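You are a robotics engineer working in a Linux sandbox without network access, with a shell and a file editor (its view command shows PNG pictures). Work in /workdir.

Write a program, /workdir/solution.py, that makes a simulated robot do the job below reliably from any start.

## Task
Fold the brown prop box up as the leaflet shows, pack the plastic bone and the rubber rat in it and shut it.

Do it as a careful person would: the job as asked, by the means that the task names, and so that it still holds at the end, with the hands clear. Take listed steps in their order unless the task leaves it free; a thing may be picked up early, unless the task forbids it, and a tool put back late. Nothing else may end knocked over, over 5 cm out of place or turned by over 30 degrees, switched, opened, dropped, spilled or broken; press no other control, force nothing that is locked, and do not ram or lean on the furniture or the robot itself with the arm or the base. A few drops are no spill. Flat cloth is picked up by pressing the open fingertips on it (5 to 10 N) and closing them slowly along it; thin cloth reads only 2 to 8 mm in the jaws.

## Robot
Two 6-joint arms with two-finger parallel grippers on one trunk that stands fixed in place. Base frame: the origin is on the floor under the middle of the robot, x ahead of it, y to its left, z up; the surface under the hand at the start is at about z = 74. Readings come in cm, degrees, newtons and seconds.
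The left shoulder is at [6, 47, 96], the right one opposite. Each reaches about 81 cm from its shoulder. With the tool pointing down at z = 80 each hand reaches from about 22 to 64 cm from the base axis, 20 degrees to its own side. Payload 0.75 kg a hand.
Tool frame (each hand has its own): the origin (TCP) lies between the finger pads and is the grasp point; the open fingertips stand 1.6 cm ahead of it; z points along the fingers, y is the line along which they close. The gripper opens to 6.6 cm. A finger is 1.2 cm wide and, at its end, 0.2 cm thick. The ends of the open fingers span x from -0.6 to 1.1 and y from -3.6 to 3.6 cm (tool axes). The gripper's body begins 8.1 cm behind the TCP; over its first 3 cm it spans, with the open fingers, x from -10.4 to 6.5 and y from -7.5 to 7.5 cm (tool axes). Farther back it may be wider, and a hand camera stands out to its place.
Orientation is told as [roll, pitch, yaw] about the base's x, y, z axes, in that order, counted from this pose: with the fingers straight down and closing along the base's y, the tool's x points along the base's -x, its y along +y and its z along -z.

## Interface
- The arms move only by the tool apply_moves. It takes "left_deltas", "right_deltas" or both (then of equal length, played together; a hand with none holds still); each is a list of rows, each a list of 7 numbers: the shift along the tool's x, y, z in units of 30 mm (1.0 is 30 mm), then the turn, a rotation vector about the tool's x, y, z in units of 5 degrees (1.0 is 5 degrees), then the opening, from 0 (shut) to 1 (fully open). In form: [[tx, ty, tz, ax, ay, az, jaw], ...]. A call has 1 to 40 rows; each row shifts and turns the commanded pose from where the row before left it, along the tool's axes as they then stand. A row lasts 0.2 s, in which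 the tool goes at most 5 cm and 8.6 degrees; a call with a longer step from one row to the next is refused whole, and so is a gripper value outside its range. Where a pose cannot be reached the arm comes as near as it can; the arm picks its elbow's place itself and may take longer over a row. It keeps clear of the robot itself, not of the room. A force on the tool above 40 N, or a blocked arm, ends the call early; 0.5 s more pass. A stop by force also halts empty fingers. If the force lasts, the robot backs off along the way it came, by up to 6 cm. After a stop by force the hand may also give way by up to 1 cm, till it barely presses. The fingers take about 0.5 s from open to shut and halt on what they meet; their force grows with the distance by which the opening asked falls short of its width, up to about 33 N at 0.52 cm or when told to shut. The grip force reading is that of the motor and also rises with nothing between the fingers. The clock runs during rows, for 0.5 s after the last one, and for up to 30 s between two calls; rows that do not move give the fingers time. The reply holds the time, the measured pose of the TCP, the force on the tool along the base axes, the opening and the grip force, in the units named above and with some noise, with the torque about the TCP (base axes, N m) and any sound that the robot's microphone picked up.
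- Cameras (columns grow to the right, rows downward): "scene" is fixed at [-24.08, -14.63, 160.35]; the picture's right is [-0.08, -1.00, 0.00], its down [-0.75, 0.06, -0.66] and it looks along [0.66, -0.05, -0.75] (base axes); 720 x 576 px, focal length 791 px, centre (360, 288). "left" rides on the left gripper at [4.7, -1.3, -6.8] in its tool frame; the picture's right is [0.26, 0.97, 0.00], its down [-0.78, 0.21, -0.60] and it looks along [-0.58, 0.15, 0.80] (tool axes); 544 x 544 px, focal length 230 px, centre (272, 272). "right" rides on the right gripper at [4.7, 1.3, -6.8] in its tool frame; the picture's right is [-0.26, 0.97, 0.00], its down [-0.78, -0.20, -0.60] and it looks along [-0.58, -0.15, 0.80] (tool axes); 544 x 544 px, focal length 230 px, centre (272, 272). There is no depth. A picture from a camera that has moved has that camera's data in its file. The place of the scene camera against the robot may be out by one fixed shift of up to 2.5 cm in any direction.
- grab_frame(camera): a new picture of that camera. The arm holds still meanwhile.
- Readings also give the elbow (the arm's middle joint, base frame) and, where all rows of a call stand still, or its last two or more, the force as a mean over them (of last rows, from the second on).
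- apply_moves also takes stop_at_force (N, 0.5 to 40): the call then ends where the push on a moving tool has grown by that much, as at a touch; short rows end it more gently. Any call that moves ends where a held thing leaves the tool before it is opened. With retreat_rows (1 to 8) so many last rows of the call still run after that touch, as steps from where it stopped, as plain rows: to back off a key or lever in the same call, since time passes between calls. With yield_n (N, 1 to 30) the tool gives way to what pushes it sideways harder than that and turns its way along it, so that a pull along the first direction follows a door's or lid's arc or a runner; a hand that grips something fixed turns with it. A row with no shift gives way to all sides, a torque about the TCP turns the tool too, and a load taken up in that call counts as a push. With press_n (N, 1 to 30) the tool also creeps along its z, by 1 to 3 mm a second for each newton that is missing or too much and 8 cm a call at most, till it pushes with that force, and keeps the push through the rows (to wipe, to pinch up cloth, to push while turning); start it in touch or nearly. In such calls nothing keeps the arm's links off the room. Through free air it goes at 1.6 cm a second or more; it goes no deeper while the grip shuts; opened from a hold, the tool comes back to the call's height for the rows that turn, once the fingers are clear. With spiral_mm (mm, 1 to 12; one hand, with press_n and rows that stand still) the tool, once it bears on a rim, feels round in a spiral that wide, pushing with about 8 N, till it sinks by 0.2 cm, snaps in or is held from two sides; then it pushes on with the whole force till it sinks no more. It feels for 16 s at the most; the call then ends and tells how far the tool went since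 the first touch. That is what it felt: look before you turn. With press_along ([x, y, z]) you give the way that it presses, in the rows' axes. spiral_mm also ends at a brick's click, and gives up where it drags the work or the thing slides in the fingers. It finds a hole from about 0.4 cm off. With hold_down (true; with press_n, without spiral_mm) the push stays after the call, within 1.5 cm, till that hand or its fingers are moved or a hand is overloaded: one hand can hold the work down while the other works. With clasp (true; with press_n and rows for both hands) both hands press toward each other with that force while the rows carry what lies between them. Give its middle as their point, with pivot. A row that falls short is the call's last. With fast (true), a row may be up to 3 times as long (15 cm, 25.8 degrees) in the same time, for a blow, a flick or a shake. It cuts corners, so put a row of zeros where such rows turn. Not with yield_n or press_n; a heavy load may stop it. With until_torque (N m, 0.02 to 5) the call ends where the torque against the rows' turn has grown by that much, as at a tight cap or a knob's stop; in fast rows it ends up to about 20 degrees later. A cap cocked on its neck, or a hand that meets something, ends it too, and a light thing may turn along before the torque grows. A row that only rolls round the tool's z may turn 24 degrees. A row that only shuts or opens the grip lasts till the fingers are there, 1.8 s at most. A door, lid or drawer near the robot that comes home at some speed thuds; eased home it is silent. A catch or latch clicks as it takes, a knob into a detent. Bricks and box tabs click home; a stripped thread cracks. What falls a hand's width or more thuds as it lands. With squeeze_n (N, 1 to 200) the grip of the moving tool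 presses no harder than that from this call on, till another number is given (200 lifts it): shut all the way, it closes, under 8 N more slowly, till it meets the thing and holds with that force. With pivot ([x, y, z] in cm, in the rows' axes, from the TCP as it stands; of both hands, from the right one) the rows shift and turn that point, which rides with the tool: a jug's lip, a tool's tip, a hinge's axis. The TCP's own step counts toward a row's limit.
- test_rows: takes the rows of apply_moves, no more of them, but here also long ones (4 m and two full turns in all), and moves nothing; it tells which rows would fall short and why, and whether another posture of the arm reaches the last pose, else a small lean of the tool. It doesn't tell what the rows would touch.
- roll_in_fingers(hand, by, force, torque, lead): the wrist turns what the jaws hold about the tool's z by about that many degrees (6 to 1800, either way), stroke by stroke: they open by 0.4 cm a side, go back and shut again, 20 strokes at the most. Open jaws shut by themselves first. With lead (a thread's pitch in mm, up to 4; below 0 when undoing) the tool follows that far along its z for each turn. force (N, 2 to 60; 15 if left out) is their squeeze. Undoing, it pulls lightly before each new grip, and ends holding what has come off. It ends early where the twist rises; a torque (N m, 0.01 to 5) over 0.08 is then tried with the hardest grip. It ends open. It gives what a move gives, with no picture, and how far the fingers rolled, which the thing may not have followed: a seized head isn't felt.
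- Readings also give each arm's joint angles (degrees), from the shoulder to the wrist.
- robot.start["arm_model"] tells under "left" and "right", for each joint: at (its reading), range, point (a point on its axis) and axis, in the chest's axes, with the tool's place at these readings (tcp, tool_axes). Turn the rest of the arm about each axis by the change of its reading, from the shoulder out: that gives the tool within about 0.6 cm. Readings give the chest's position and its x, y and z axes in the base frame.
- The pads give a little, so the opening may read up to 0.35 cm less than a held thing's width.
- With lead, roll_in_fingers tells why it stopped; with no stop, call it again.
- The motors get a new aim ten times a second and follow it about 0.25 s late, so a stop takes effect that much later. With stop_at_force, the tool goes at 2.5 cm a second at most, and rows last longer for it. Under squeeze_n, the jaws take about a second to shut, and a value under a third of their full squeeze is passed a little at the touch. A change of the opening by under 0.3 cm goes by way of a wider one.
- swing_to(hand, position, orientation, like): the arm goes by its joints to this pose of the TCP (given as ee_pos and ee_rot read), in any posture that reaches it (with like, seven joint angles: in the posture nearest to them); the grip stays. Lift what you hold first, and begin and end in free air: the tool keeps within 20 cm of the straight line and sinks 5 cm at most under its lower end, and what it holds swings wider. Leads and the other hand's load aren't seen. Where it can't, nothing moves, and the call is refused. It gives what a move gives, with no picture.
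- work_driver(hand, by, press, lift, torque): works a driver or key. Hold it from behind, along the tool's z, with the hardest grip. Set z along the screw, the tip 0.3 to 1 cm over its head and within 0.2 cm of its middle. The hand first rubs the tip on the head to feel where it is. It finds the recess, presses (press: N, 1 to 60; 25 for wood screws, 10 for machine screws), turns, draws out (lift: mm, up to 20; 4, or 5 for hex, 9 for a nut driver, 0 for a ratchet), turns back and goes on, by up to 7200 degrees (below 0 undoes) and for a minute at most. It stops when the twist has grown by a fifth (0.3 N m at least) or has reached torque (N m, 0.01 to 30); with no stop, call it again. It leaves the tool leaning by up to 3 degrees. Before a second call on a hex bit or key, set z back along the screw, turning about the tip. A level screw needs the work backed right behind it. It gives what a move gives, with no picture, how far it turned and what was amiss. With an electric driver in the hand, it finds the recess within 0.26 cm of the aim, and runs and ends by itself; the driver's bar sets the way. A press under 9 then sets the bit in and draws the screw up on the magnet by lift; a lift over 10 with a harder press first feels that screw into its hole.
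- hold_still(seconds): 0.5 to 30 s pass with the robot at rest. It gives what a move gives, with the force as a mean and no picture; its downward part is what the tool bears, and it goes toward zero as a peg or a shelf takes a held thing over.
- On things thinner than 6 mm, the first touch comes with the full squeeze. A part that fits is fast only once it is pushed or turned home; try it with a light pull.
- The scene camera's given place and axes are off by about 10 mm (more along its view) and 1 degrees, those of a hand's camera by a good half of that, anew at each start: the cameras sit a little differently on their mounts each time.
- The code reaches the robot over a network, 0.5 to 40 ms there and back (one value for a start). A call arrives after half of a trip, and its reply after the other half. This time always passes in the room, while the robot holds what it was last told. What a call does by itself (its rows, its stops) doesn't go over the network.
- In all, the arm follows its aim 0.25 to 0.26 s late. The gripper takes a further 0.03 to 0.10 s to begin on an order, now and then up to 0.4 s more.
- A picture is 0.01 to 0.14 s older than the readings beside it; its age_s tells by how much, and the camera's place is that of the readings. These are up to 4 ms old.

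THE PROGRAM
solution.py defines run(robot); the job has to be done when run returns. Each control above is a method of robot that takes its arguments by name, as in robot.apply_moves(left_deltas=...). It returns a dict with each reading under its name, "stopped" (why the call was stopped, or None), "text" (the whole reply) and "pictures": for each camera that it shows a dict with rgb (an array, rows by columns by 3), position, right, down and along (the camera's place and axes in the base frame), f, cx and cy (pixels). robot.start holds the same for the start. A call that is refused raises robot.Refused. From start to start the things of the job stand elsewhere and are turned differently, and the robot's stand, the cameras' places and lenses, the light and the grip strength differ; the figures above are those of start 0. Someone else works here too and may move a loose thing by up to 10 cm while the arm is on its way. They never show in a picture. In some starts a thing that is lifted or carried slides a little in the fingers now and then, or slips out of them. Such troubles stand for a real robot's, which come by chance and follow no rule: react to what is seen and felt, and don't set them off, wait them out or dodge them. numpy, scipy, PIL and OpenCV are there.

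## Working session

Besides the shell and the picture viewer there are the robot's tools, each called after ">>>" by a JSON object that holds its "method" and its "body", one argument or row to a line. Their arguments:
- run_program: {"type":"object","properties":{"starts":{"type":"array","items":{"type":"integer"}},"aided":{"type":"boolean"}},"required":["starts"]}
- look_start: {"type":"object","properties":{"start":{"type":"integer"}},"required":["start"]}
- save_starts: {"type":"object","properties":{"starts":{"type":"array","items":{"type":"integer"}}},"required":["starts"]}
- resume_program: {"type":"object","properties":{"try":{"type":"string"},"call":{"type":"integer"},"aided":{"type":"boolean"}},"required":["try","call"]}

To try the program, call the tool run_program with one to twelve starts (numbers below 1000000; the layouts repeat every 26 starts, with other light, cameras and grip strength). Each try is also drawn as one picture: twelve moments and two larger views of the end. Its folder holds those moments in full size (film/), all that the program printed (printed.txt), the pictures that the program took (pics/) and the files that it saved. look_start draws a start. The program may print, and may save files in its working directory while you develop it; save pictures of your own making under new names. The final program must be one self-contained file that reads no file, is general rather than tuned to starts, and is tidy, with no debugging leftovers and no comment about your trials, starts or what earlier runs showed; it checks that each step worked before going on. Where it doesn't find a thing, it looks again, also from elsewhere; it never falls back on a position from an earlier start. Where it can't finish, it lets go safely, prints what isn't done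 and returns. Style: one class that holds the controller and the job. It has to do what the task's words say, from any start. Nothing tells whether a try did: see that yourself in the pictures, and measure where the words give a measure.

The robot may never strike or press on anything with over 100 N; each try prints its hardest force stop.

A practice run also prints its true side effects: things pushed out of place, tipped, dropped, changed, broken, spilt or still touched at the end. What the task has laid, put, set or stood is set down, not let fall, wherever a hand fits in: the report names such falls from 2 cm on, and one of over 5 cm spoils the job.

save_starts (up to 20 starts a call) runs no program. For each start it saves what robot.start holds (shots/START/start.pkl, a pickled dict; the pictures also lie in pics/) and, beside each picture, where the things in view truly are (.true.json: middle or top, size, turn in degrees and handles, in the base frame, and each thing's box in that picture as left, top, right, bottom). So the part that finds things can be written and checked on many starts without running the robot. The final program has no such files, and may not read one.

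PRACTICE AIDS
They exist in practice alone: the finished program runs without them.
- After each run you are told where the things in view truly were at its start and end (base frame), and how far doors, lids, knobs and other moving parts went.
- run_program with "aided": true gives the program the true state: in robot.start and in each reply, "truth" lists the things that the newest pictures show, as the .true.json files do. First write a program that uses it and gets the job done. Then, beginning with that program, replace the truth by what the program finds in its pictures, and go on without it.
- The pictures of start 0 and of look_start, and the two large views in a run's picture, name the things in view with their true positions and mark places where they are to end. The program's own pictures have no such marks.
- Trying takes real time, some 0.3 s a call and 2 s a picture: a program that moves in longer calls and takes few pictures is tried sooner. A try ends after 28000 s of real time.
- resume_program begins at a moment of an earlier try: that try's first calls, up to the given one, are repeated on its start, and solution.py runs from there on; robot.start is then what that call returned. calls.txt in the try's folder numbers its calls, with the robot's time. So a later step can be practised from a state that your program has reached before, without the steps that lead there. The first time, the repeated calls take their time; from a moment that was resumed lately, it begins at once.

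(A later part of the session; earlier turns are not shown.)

```bash
cd /workdir; cat > lg.py <<'EOF'
# compact log: python3 lg.py run [first call [last call]]
import sys,re
run=sys.argv[1]; a=int(sys.argv[2]) if len(sys.argv)>2 else 0; b=int(sys.argv[3]) if len(sys.argv)>3 else 9999; out=''
KEY={2:'ls',3:'rs',4:'lfe',5:'rfe',6:'lbe',7:'rbe',8:'wt iw',9:'fw',10:'llw',11:'rlw',12:'lf',13:'bw l',16:'bw l'}; st=0; last=None
for l in open(f'/workdir/runs/{run}/log.txt'):
    m=re.match(r'#(\d+) (.*)',l)
    if not m: out+='\n'+l.rstrip(); continue
    n,t=int(m[1]),m[2].strip()
    if re.match(r'== \d',t): st=int(t.split()[1])
    if not a<=n<=b or re.match(r'[lr] \(',t): continue
    if t.startswith('look'):
        f=[x for x in re.findall(r'\w+=-?\d+~\d+(?:/-?\d+)?',t) if x.split('=')[0] in KEY.get(st,'').split()]
        sh=re.findall(r'\d+:\d\.\d+',t)
        if 'BAD' in t: out+=f' [#{n} BAD {t[5]} {sh[-1] if sh else ""}]'
        elif f and f!=last: out+=' '+','.join(re.sub(r'^\w+=' if st not in(8,13,16) else '^$','',re.sub(r'~[012]\b','',x)) for x in f); last=f
        continue
    if re.match(r'== \d',t): out+=f'\n#{n} {st}{KEY.get(st,"").split(" ")[0]}:'
    elif t.startswith('=='): out+=f' #{n} '+t[3:]
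    else:
        t=re.sub(r'stroke (\S+) .*',r'S',t); t=re.sub(r'overbend .*','O',t); t=re.sub(r'stopped in row \d+ \((.)\w+\): ',r'\1:',t).replace('the held thing left the tool','left').replace(' -> ','>')
        out+=' |'+t[:110].replace(' N  ','').replace('F at ','F')
print(out[1:])
EOF
for s in 15 7 1 12; do echo "--- $s"; python3 lg.py 058_start$s 31; done
```

```text
--- 15
#31 2ls: |S |! right OUT: row 1 (row 1: the arm can't take that pose from this posture; short by 0.0 cm and 3.0 degrees) (9 10/10 |S |! r:F40(9.8,-0.8,0.1) 32/33 |S 37/36 |S 71/71 |O 83/82
#76 3rs: |drag (36,-22,-13)>(42,-24,6) |S 22~4/27 |S 51/52 |S 71/71 |O 86/87
#120 4lfe: 41/40 81/81
#138 5rfe: 40/39 |! r:left (-5.7,4.3,0.5) 86/86
#157 6lbe: 36/37 81/82
#175 7rbe: |drag (47,-25,3)>(42,-24,6) 34/36 |! r:left (-5.7,-4.2,0.5) 65/69 82/87
#212 8wt: |S wt=1/1 |S wt=2~3/2 |S wt=4~3/4 |S wt=6~3/4 |S wt=9~3/5,iw=-0/6 |carry plastic bone 2.3 left (42,10,330) (0.1,0.2,-1.0) iw=-0/6 |carry plastic bone 2.3 left (42,10,330) (0.1,0.2,-1.0) [#296 BAD l 7:0.09] |sight plastic bone False |sight plastic bone True (32.4,5.9,156.0) (-2.8,-1.6,-6.0) |carry plastic bone 2.3 left (42,10,330) (0.1,0.1,-1.0) [#300 BAD l 2:0.02] |sight plastic bone True (33.0,5.6,162.0) (-2.2,-1.9,0.0) |carry plastic bone 2.3 left (42,10,330) (0.1,0.2,-1.0) [#316 BAD l 54:0.48] |sight plastic bone True (42.0,8.8,150.0) (-1.8,-2.6,-2.0) |drag (37,-28,22)>(36,-24,0) wt=65~3/58,iw=1/9
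#356 9fw: |drag (36,-24,2)>(34,-12,12) 22/20 |! l:left (-0.1,7.0,2.6) |! l:left (-0.1,7.1,2.4) |! heard: click, click (-0.2,8.5,0.8)
#422 10llw: |S |! right OUT: row 1 (row 1: the arm can't take that pose from this posture; short by 0.0 cm and 3.0 degrees) (7 17~4/12 |S |! r:F48(8.5,-23.3,0.1) |! right OUT: row 1 (row 1: the arm can't take that pose from this posture; short by 0.0 cm and 3.0 degrees) (7 25~3/7 21/7 |S |! r:F41(8.5,-23.2,0.1) |! right OUT: row 1 (row 1: the arm can't take that pose from this posture; short by 0.0 cm and 4.0 degrees) (6 34~5/7 28/7 |S |! r:F40(7.8,-23.4,0.1) |! right OUT: row 1 (row 1: the arm can't take that pose from this posture; short by 0.0 cm and 4.0 degrees) (6 42/7 29~3/7 |S |! r:F46(7.9,-23.1,0.1) |! right OUT: row 1 (row 1: the arm can't take that pose from this posture; short by 0.0 cm and 4.0 degrees) (6 13~6/6 |S |! r:F40(7.9,-23.5,0.1) #478 SETBACK raising the left lid wing the right hand met something on its way 10~3/6
#482 10llw: |S |! right OUT: row 1 (row 1: the arm can't take that pose from this posture; short by 0.0 cm and 4.0 degrees) (7 23~3/15 22~3/15 |S |! r:F40(7.9,-23.8,0.1) |! right OUT: row 1 (row 1: the arm can't take that pose from this posture; short by 0.0 cm and 4.0 degrees) (6 38~7/8 21~4/8 |S |! r:F42(7.9,-23.0,0.1) |! right OUT: row 1 (row 1: the arm can't take that pose from this posture; short by 0.0 cm and 5.0 degrees) (6 13~6/7 |S |! r:F49(8.0,-23.4,0.1) |! right OUT: row 1 (row 1: the arm can't take that pose from this posture; short by 0.0 cm and 4.0 degrees) (7 21~4/7 |S |! r:F44(8.0,-23.3,0.2) |! right OUT: row 1 (row 1: the arm can't take that pose from this posture; short by 0.0 cm and 5.0 degrees) (6 39~4/7 |carry plastic bone 2.5 left (34,12,360) (0.3,0.0,-1.0) [#538 BAD l 21:1.00] |sight plastic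 bone False |sight plastic bone False |sight plastic bone True (45.0,11.2,162.0) (1.2,-0.2,10.0) |carry plastic bone 2.3 left (34,12,180) (0.4,0.2,-0.9) [#546 BAD l 3:0.17] |sight plastic bone True (43.8,12.1,150.0) (0.0,0.7,-2.0) |carry plastic bone 2.2 left (34,12,360) (0.3,0.3,-0.9) [#555 BAD l 0:0.00] |sight plastic bone False |drag (41,-6,15)>(38,-12,6) 38~4/7 33~3/7 |S |! right OUT: row 1 (row 1: the arm can't take that pose from this posture; short by 0.0 cm and 3.0 degrees) (9 45~3/14 |S |! r:F44(8.2,-23.7,0.2) |! right OUT: row 1 (row 1: the arm can't take that pose from this posture; short by 0.0 cm and 4.0 degrees) (6 39~3/8 |S |! r:F40(7.9,-23.7,0.1) 34~3/7 |S [#605 BAD r 87:0.72] 57~12/21 25~4/21 |S |! right OUT: row 1 (row 1: the arm can't take that pose from this posture; short by 0.0 cm and 4.0 degrees) (6 34/31 |S |! r:F47(8.0,-23.8,0.1) |! right OUT: row 1 (row 1: the arm can't take that pose from this posture; short by 0.0 cm and 4.0 degrees) (6 37~3/11 |S |! r:F40(7.9,-23.7,0.1) |! right OUT: row 1 (row 1: the arm can't take that pose from this posture; short by 0.0 cm and 4.0 degrees) (6 30~3/11 #638 SETBACK raising the left lid wing the left lid wing does not stay up 30~4/11
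#642 10llw: 26~3/11 |S |! r:F42(8.6,-23.4,0.1) 20~3/16 |S |! right OUT: row 1 (row 1: the arm can't take that pose from this posture; short by 0.0 cm and 3.0 degrees) (6 29~3/24 |S |! r:F50(8.3,-23.5,0.1) 41/37 |S |! right OUT: row 1 (row 1: the arm can't take that pose from this posture; short by 0.0 cm and 3.0 degrees) (6 69/67 |drag (38,-17,-18)>(38,-12,6) 68/67 |O |! r:left (6.0,-23.5,0.7) 79/77 |drag (37,-12,-2)>(38,-12,6) |O 90/97
#721 11rlw: |S 1/2 |S 30~3/32 |S 64/62 |O 103/98
#756 12lf: |S 20~5/33 |S 67/67
#775 13bw: bw=30/24,l=1/12
#801 14: |carry rubber rat 1.1 left (38,-11,-83) (0.5,0.1,-0.9) |carry rubber rat 1.1 left (38,-11,-83) (0.5,0.1,-0.9) [#804 BAD l 0:0.00] |sight rubber rat False |sight rubber rat True (53.7,8.9,42.0) (-1.1,0.0,-2.0) |carry rubber rat 1.2 left (38,-11,-83) (0.5,0.1,-0.9) [#808 BAD l 0:0.00] |sight rubber rat False |sight rubber rat True (53.7,8.9,42.0) (-1.1,0.0,-2.0) |carry rubber rat 1.2 left (38,-11,-83) (0.5,0.1,-0.9) [#812 BAD l 1:0.02] |sight rubber rat False |sight rubber rat True (53.7,8.9,42.0) (-1.1,0.0,-2.0) |carry rubber rat 1.2 left (38,-11,-83) (0.5,0.1,-0.9) [#816 BAD l 0:0.00] |sight rubber rat False |sight rubber rat True (53.7,8.9,42.0) (-1.1,0.0,-2.0) |carry rubber rat 1.2 left (38,-11,-83) (0.5,0.1,-0.9) |sight rubber rat False
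#827 15: |carry plastic bone 1.5 right (44,-11,457) (0.3,0.3,-0.9) |carry plastic bone 1.5 right (44,-11,457) (0.3,0.3,-0.9) [#830 BAD r 0:0.00] |sight plastic bone True (34.6,11.4,0.0) (0.3,-0.1,0.0) |carry plastic bone 1.5 right (44,-11,-83) (0.3,0.3,-0.9) |sight plastic bone True (43.3,-11.5,102.0) (0.3,-0.8,4.0)
#839 16bw: bw=30/23,l=3/12 bw=28/21,l=3/11 bw=92/88,l=87/95 #880 END t=2413 real=3252 True ['rubber rat', 'plastic bone']
--- 7
#31 2ls: |drag (49,-19,-12)>(38,-24,-6) |S 5/5 |S 17/17 |S 27/28 |S 37/36 |drag (35,-22,-10)>(38,-24,-6) |S 69/69 |O 83/82
#102 3rs: |drag (35,-23,-7)>(44,-24,12) |S 26/25 |S 46/46 |S 72/72 |O 85/86
#148 4lfe: |drag (48,-24,12)>(44,-24,12) 34/33 84/83
#175 5rfe: 39/38 |drag (45,-26,14)>(44,-24,12) 86/86
#202 6lbe: 34/38 80/84
#220 7rbe: 33/35 80/84
#238 8wt: |S wt=-1~3/1 |S wt=-2~3/2 |S wt=-3~3/2 |S |S |S wt=-1~3/2 |S wt=2~3/2,iw=-0/7 |drag (44,-28,16)>(44,-24,18) iw=-0/7 |S wt=6~3/2,iw=-0/10 |carry plastic bone 2.5 left (46,14,300) (0.0,0.0,-1.0) iw=-0/10 wt=8/2,iw=-0/10 wt=8/2,iw=-0/10 |carry plastic bone 2.5 left (46,14,300) (0.0,0.0,-1.0) |sight plastic bone True (43.5,9.8,60.0) (0.0,-0.3,1.0) |carry plastic bone 2.5 left (46,14,300) (0.0,0.0,-1.0) wt=8/2,iw=-0/10 |sight plastic bone True (45.4,14.3,120.0) (0.0,-0.3,1.0) |drag (44,-25,18)>(38,-8,12) wt=7/2,iw=0/10 wt=59~3/48,iw=1/13
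#433 9fw: 22/22 |! l:F40(-0.2,7.5,0.2) |! heard: click, click (0.0,8.3,0.9)
#486 10llw: |S 7~3/0 |S |S 11~3/0 |S 12~3/0 |drag (37,-7,7)>(40,-10,6) 10~3/0 9~3/0 |S 12~3/1 |S |drag (39,-10,3)>(40,-10,6) 11~3/1 |S 11~3/0 |S 13~3/0 #576 SETBACK raising the left lid wing the left lid wing does not stay up
#580 10llw: |drag (39,-10,2)>(40,-10,6) 12~3/0 |S 13~3/0 |S |drag (39,-10,3)>(40,-10,6) 11~3/0 |S 13~3/1 |S 14~3/0 |S 14~3/1 |drag (39,-10,1)>(40,-10,6) 12~3/1 |S 13~3/1 #661 SETBACK raising the left lid wing the left lid wing does not stay up
#665 10llw: 12~3/1 |S 13~3/2 |drag (39,-10,2)>(40,-10,6) 11~3/2 |S 13/7 |S 23~6/15 |drag (39,-10,1)>(40,-10,6) 16~3/15 |S |! r:left (7.5,-23.5,1.3) |! r:left (7.6,-23.5,1.4) 23~5/13 |drag (39,-10,1)>(40,-10,6) 15~3/13 |S 26~4/24 |drag (39,-10,2)>(40,-10,6) 24/24 |S 24~3/18 |drag (39,-9,2)>(40,-10,6) |S 27~5/18 |drag (39,-10,1)>(40,-10,6) 22~3/18 |S 24~3/18 |drag (39,-10,2)>(40,-10,6) 23~3/18 |S 27~5/18 #822 SETBACK raising the left lid wing the left lid wing does not stay up #824 END t=2146 real=2692 False []
--- 1
#31 2ls: |drag (37,-3,-1)>(38,-24,12) |S 15/16 |S 27/28 |S 36/36 |S 69/69 |O 84/84
#84 3rs: |drag (32,-22,5)>(40,-24,6) |S 27/27 |S 52/53 |S 72/71 |O |! r:F40(-5.1,0.3,1.6) 86/87
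#127 4lfe: |drag (43,-23,6)>(36,-24,6) 29/32 82/83
#152 5rfe: 40/38 |drag (37,-26,7)>(36,-24,6) |! r:left (-5.7,4.5,0.6) 85/85
#180 6lbe: 34/39 82/85
#198 7rbe: 36/37 |! r:left (-5.7,-4.3,0.5) 83/88
#217 8wt: |S |! r:left (-0.4,15.1,1.4) wt=-1~3/2 |S |S |! r:left (-0.2,15.3,1.4) wt=0/3 |S wt=0/5 |S wt=1/5 |S |S wt=2/6 |S #325 SETBACK creasing the top of the front wall the inner wall cannot be lifted
#329 8wt: |drag (38,-28,12)>(36,-24,12) |S wt=4/8 |S wt=5/8 |S wt=7/11 |drag (37,-25,15)>(36,-8,6) |! l:F40(-2.9,18.7,1.1) wt=55/56
#439 9fw: 21/21 |! l:left (-0.2,7.0,2.6) |! l:left (-0.2,7.1,2.2) |! l:left (-0.5,7.0,1.0) |! heard: click, click (-0.1,8.3,0.7)
#495 10llw: |S 12~5/3 |S 25~3/11 |S |! r:F40(7.1,-23.3,0.5) 29~3/24 |S 39~3/34 |S 68/67 |O 92/95
#549 11rlw: |drag (34,-9,-3)>(40,-10,0) |S 35~3/35 |S 74/74 |O 99/100
#585 12lf: |S 30~3/35 |S 64/67
#604 13bw: bw=29/30
#632 14: |carry rubber rat -1.1 left (38,-11,90) (0.4,-0.1,-0.9) |carry rubber rat 0.7 left (30,24,300) (0.4,-0.1,-0.9) |sight rubber rat True (66.0,15.2,84.0) (0.4,0.5,-2.0) |carry rubber rat -0.4 left (30,24,300) (0.4,-0.1,-0.9) |sight rubber rat True (65.4,15.5,84.0) (-0.2,0.8,-2.0) |carry rubber rat -1.5 left (38,-11,260) (0.4,-0.2,-0.9) |carry rubber rat -1.5 left (38,-11,260) (0.4,-0.2,-0.9) |carry rubber rat -1.5 left (38,-11,260) (0.4,-0.2,-0.9) |carry rubber rat 0.2 left (32,24,300) (0.4,-0.1,-0.9) [#645 BAD l 26:0.27] |sight rubber rat True (66.0,15.2,84.0) (0.4,0.5,-2.0) |carry rubber rat -0.4 left (30,24,300) (0.4,-0.1,-0.9) |sight rubber rat True (65.4,15.5,84.0) (-0.2,0.8,-2.0) |carry rubber rat -1.5 left (38,-11,260) (0.4,-0.2,-0.9) |carry rubber rat -1.5 left (38,-11,260) (0.4,-0.2,-0.9) |carry rubber rat -1.5 left (38,-11,260) (0.4,-0.2,-0.9) |carry rubber rat -1.5 left (38,-11,260) (0.4,-0.2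,-0.9) |carry rubber rat -1.5 left (38,-11,260) (0.4,-0.2,-0.9) |carry rubber rat -1.5 left (38,-11,260) (0.4,-0.2,-0.9) #652 SETBACK packing the rubber rat the rubber rat cannot be put in the box
#655 14: |carry rubber rat -1.5 left (38,-11,260) (0.4,-0.2,-0.9) |carry rubber rat 0.2 left (32,24,300) (0.4,-0.1,-0.9) [#658 BAD l 25:0.32] |sight rubber rat True (66.0,15.2,90.0) (0.4,0.5,4.0) |carry rubber rat -0.5 left (30,24,300) (0.4,-0.1,-0.9) |sight rubber rat True (65.7,15.2,84.0) (-0.2,0.6,-2.0) |carry rubber rat -1.5 left (38,-11,260) (0.4,-0.2,-0.9) |carry rubber rat -1.5 left (38,-11,260) (0.4,-0.2,-0.9) |carry rubber rat -1.5 left (38,-11,260) (0.4,-0.2,-0.9) |carry rubber rat -0.2 left (30,24,300) (0.4,-0.1,-0.9) [#667 BAD l 19:0.30] |sight rubber rat True (66.3,15.2,84.0) (0.4,0.6,-2.0) |carry rubber rat -0.7 left (30,24,300) (0.4,-0.1,-0.9) |sight rubber rat True (65.7,15.2,84.0) (-0.2,0.6,-2.0) |carry rubber rat -1.5 left (38,-11,260) (0.4,-0.2,-0.9) |carry rubber rat -1.5 left (38,-11,260) (0.4,-0.2,-0.9) |carry rubber rat -1.5 left (38,-11,260) (0.4,-0.2,-0.9) |carry rubber rat -1.5 left (38,-11,260) (0.4,-0.2,-0.9) |carry rubber rat -1.5 left (38,-11,260) (0.4,-0.2,-0.9) |carry rubber rat -1.5 left (38,-11,260) (0.4,-0.2,-0.9) #674 SETBACK packing the rubber rat the rubber rat cannot be put in the box
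#677 14: |carry rubber rat -1.5 left (38,-11,80) (0.4,-0.2,-0.9) |carry rubber rat -0.2 left (30,24,300) (0.4,-0.1,-0.9) [#680 BAD l 40:0.31] |sight rubber rat True (66.3,15.2,84.0) (0.4,0.6,-2.0) |carry rubber rat -0.7 left (30,24,300) (0.4,-0.1,-0.9) |sight rubber rat True (65.7,15.2,84.0) (-0.2,0.6,-2.0) |carry rubber rat -1.5 left (38,-11,80) (0.4,-0.2,-0.9) |carry rubber rat -1.5 left (38,-11,80) (0.4,-0.2,-0.9) |carry rubber rat -1.5 left (38,-11,80) (0.4,-0.2,-0.9) |carry rubber rat -0.2 left (30,24,300) (0.4,-0.1,-0.9) [#689 BAD l 20:0.29] |sight rubber rat True (66.3,15.2,84.0) (0.4,0.6,-2.0) |carry rubber rat -0.7 left (30,24,300) (0.4,-0.1,-0.9) |sight rubber rat True (65.7,15.2,84.0) (-0.2,0.6,-2.0) |carry rubber rat -1.5 left (38,-11,80) (0.4,-0.2,-0.9) |carry rubber rat -1.5 left (38,-11,80) (0.4,-0.2,-0.9) |carry rubber rat -1.5 left (38,-11,80) (0.4,-0.2,-0.9) |carry rubber rat -1.5 left (38,-11,80) (0.4,-0.2,-0.9) |carry rubber rat -1.5 left (38,-11,80) (0.4,-0.2,-0.9) |carry rubber rat -1.5 left (38,-11,80) (0.4,-0.2,-0.9) #696 SETBACK packing the rubber rat the rubber rat cannot be put in the box #697 END t=1690 real=2308 False []
--- 12
#31 2ls: |carry rubber rat 2.2 left (28,18,90) (0.0,0.4,-0.9) |carry rubber rat 2.2 left (28,18,90) (0.0,0.4,-0.9) [#48 BAD l 29:1.00] |sight rubber rat True (54.0,26.0,12.0) (0.4,-0.6,2.0) |carry rubber rat 2.3 left (28,18,270) (0.2,0.5,-0.8) |sight rubber rat True (28.3,18.0,90.0) (0.7,0.6,2.0) |drag (46,4,-37)>(44,-16,-30) |S |! right OUT: row 1 (row 1: the arm can't take that pose from this posture; short by 0.0 cm and 3.0 degrees) (9 1/0 |S |! r:F40(10.3,-1.0,0.2) #78 SETBACK raising the left side the right hand met something on its way
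#82 2ls: |S |! right OUT: row 1 (row 1: the arm can't take that pose from this posture; short by 0.0 cm and 3.0 degrees) (9 3/3 |drag (38,-16,-32)>(44,-16,-30) |! r:F40(-0.1,0.1,0.4) |S |! right OUT: row 1 (row 1: the arm can't take that pose from this posture; short by 0.0 cm and 3.0 degrees) (9 21/23 |drag (39,-16,-34)>(44,-16,-30) |! r:F40(-0.1,0.0,0.3) |S |! right OUT: row 1 (row 1: the arm can't take that pose from this posture; short by 0.0 cm and 4.0 degrees) (9 35~3/36 |S |! r:F40(8.7,-0.4,0.2) #133 SETBACK raising the left side the right hand met something on its way
#137 2ls: |S |! right OUT: row 1 (row 1: the arm can't take that pose from this posture; short by 0.0 cm and 3.0 degrees) (8 |! r:F40(7.8,-0.1,1.1) 34~3/26 |drag (40,-14,-34)>(44,-16,-30) |S |! right OUT: row 1 (row 1: the arm can't take that pose from this posture; short by 0.0 cm and 3.0 degrees) (8 35/36 |drag (41,-15,-36)>(44,-16,-30) |! r:F40(-0.2,0.0,0.3) |S |! right OUT: row 1 (row 1: the arm can't take that pose from this posture; short by 0.0 cm and 3.0 degrees) (7 |! r:F40(7.5,0.0,1.1) 57/58 |drag (42,-14,-35)>(44,-16,-30) |O [#210 BAD r 14:1.00] 81/81
#214 3rs: |drag (42,-15,-34)>(42,-24,6) |S 27/28 |S |! r:F40(-7.8,0.3,2.1) 27/24 |S 46/54 |S |! r:left (-7.0,-0.1,1.1) 80/79 |O 86/85
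#271 4lfe: |drag (47,-24,1)>(42,-24,6) 36/35 93/82
#296 5rfe: 40/38 86/85
#314 6lbe: |drag (44,-27,8)>(42,-24,6) 34/37 |! r:left (5.9,-4.6,0.4) 77/82
#342 7rbe: -2/-3 34/36 |! r:left (-5.7,-4.3,0.5) 82/87
#361 8wt: |S |! r:left (-0.5,15.3,1.4) |! right OUT: row 1 (row 1: the arm can't take that pose from this posture; short by 0.0 cm and 3.0 degrees) (- wt=6~4/2 |S |! r:F40(-0.9,15.7,0.1) #379 SETBACK creasing the top of the front wall the right hand met something on its way
#383 8wt: |S wt=-0~3/2 |S wt=-1~3/4 |S wt=2~3/5 |S wt=1~3/6 |S |S wt=2~3/6 |drag (42,-28,10)>(42,-24,6) |S wt=6~3/6,iw=-0/5 |S wt=9/6,iw=-0/7 iw=-0/7 wt=59~3/51,iw=-0/10
#530 9fw: |drag (42,-26,7)>(38,-8,6) 23/23 |! l:left (-0.2,7.1,1.4) |! heard: click, click (-0.2,8.3,0.5)
#594 10llw: |S 13~4/0 |S 15~3/1 |S 14~3/1 |S |S |! right OUT: row 1 (row 1: the arm can't take that pose from this posture; short by 0.0 cm and 3.0 degrees) (7 25~3/1 |S |! r:F41(8.1,-23.5,0.1) 30~3/-0 |S 19~4/1 |drag (37,-9,0)>(38,-10,6) 14~3/1 11~3/1 10~3/1 |S 13~3/1 |S #682 SETBACK raising the left lid wing the left lid wing does not stay up
#686 10llw: |S 12~3/0 |drag (36,-10,1)>(38,-10,6) 7~3/0 |S 12~3/1 |S |S |drag (36,-9,0)>(38,-10,6) 7~3/1 |S 12~3/1 |S 13~3/1 |S 11~4/1 |drag (36,-9,0)>(38,-10,6) 6~3/1 |S 12~3/0 |S 12~3/1 #793 SETBACK raising the left lid wing the left lid wing does not stay up
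#797 10llw: |drag (36,-10,2)>(38,-10,6) 9~3/1 6/1 |S 12~3/0 |S 12~3/1 |S 11~3/1 |drag (36,-9,1)>(38,-10,6) 8~3/1 |S 11~3/0 |S 12~3/1 |S |drag (36,-9,-1)>(38,-10,6) 9~3/1 |S 12~3/1 |S 12~3/2 |S 15~3/3 #902 SETBACK raising the left lid wing the left lid wing does not stay up #904 END t=2329 real=2981 False []
```

View /workdir/runs/058_start15/film.png

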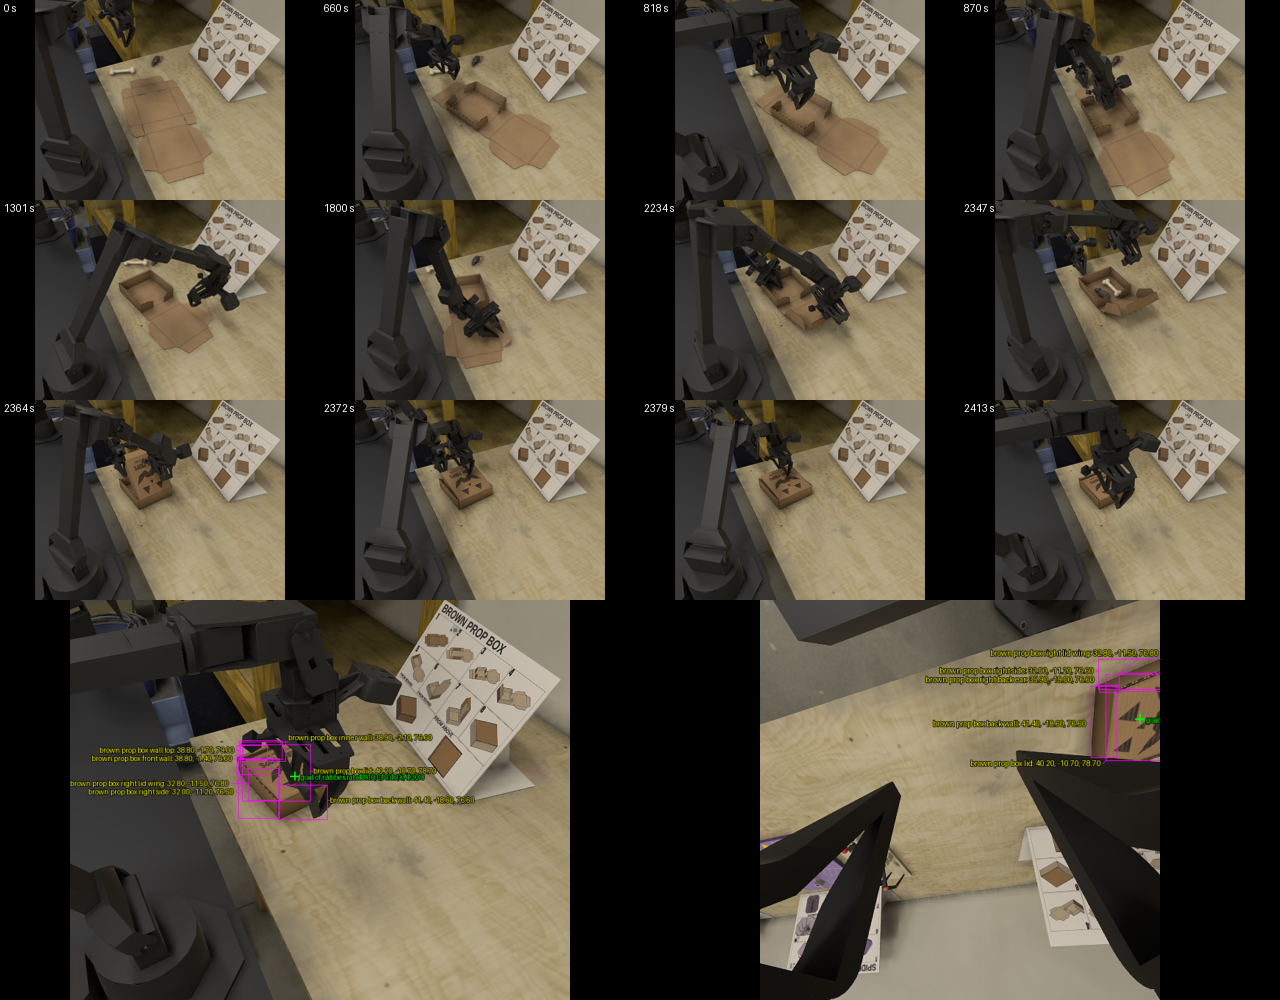

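```bash
cd /workdir; grep -n -i "out of reach" dev/*.py | cut -c1-260 | head -5; awk -F'[# ]' '$2>=262 && $2<=300' runs/058_start15/log.txt | grep -v " [lr] (" | cut -c1-130 | head -16; awk -F'[# ]' '$2>=486 && $2<=506' runs/058_start7/log.txt | cut -c1-100;  awk -F'[# ]' '$2>=634 && $2<=643' runs/058_start1/log.txt | cut -c1-110; python3 vw.py 058_start7 495 058_start15 296 804 826 058_start1 635 241 2>&1 | tail -1
```

```text
dev/ctl2.py:41:        if 'out of reach' in r['text']: s.cmd[h]=(p,R); s.q[h]=readq(h,r); s.F[h]=np.zeros(3); s.sg[h]=np.zeros(6)
dev/ctl2.py:45:    extra=note+' '.join(extra).replace(' hand','').replace('out of reach, approached as far as the arm can','OUT').split('(the readings')[0].split('; the commanded')[0]
dev/e6.py:8:        if r['stopped'] or 'out of reach' in r['text']: b.say(r['text'])
dev/lib1.py:73:        if r['stopped'] or 'out of reach' in r['text']: s.cmd[h]=(p,R); s.q[h]=readq(h,r)
dev/lib2.py:45:            if r['stopped'] or 'out of reach' in r['text']:
#266   look r ok 83:0.89 (41,-25,23)e(1.1,0.0,0.0) rs=81~2/87 wt=6~3/4
#266  stroke 6 sq10 (1,0) 12 1
#279   look r ok 82:0.92 (41,-26,24)e(1.1,0.0,-0.2) rs=82~2/87 wt=9~3/5 iw=-0~1/6
#279  carry plastic bone 2.3 left (42,10,330) (0.1,0.2,-1.0)
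#282   look l ok 126:0.71 179:0.98 (43,-26,26)e(2.6,-0.3,2.4) ls=80~1/80 rs=88~2/87 lfe=82~2/80 rfe=87~1/86 lbe=79~3/81 rbe=86~3/8
#284   look l ok 37:0.50 61:0.87 (37,-28,23)e(-2.7,-1.8,-1.0) ls=81~2/80 rs=87~1/87 lfe=81~1/80 rfe=88~1/86 lbe=79~6/81 rbe=86~6/8
#286   look l ok 163:0.99 (37,-27,22)e(-3.0,-0.8,-2.0) lbe=79~5/81 rbe=86~5/87 iw=-0~1/6
#288   look l ok 192:0.93 (38,-27,23)e(-2.4,-0.9,-1.4) lbe=78~5/81 rbe=86~5/87 iw=-0~1/6
#290   look l ok 106:0.60 147:0.88 (38,-28,23)e(-1.7,-2.0,-1.3) ls=76~2/80 rs=87~1/87 lfe=78~3/80 rfe=88~3/86 lbe=77~6/81 rbe=86~7
#292   look l ok 74:0.97 (38,-27,23)e(-1.8,-1.0,-0.8) lbe=76~6/81 rbe=85~7/87 iw=-0~1/6
#294   look l ok 159:0.95 (37,-28,22)e(-2.8,-1.7,-2.1) lbe=76~3/81 rbe=82~3/87 iw=-0~1/6
#294  carry plastic bone 2.3 left (42,10,330) (0.1,0.2,-1.0)
#296   look l BAD 0:0.00 7:0.09 (37,-28,22)e(-2.8,-1.7,-2.1) ls=81~1/80 rs=87~1/87 lfe=81~1/80 rfe=88~1/86 lbe=76~3/81 rbe=82~3/87
#296   sight plastic bone False  
#298   sight plastic bone True (32.4,5.9,156.0) (-2.8,-1.6,-6.0)
#298  carry plastic bone 2.3 left (42,10,330) (0.1,0.1,-1.0)
#486   look r ok 242:0.96 (40,-8,10)e(0.0,-0.2,-0.8) wt=82~2/94 iw=97~2/85
#486 == 10 raising the left lid wing t=1156 real=1523
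#488   look r ok 106:0.91 (40,-8,10)e(0.1,-0.1,-0.6) 
#488  stroke 0 sq11 (0,1) 18 -1
#496   look r ok 91:0.97 (40,-7,11)e(0.0,-0.1,0.6) llw=7~3/0
#496  stroke 7 sq11 (0,1) 18 -1
#504   look r ok 82:0.98 (39,-7,10)e(0.0,-0.1,0.7) llw=7~3/0
#506   look r ok 101:0.82 (39,-7,9)e(0.1,-0.1,0.2) 
#506  stroke 4 sq12 (0,-1) 12 -1
#636   look l ok 50:0.88 (41,-10,0)e(-0.3,0.0,-0.4) 
#636   sight rubber rat True (66.0,15.2,84.0) (0.4,0.5,-2.0)
#636  carry rubber rat -0.4 left (30,24,300) (0.4,-0.1,-0.9)
#638     l (24.3,25.0,4.0) e(-0.1,-0.1,-0.3) w5.6 F(5,-3,5) 
#639     l (24.8,24.9,2.8) e(0.3,-0.2,1.5) w5.6 F(-15,9,5) 
#640     l (25.0,25.0,3.6) e(0.6,-0.2,2.3) w0.0 F(0,0,-7) 
#641     l (24.9,25.0,7.7) e(0.0,0.1,0.4) w5.0 F(3,-4,-8) 
#643   sight rubber rat True (65.4,15.5,84.0) (-0.2,0.8,-2.0)
#643  carry rubber rat -1.5 left (38,-11,260) (0.4,-0.2,-0.9)
#643  carry rubber rat -1.5 left (38,-11,260) (0.4,-0.2,-0.9)
#643  carry rubber rat -1.5 left (38,-11,260) (0.4,-0.2,-0.9)
#643  carry rubber rat 0.2 left (32,24,300) (0.4,-0.1,-0.9)
FileNotFoundError: [Errno 2] No such file or directory: '/workdir/runs/058_start7/shot495.pkl'
```

```bash
cd /workdir; wc -l fin/*.py; cat b.sh; ls runs | tail -8
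```

```text
   303 fin/a_geom.py
   271 fin/b_vision.py
    78 fin/c_room.py
    53 fin/d_ways.py
   315 fin/e_steps.py
   368 fin/f_core.py
   216 fin/g_plan.py
   313 fin/h_fold.py
   149 fin/i_pack.py
    57 fin/j_run.py
     9 fin/x1.py
     2 fin/x2.py
    72 fin/z_dev.py
  2206 total
#!/bin/sh
cat fin/[a-y]_*.py fin/z_dev.py fin/$1.py > solution.py; python3 -c "import solution"
057_start1
057_start12
057_start15
057_start7
058_start1
058_start12
058_start15
058_start7
```

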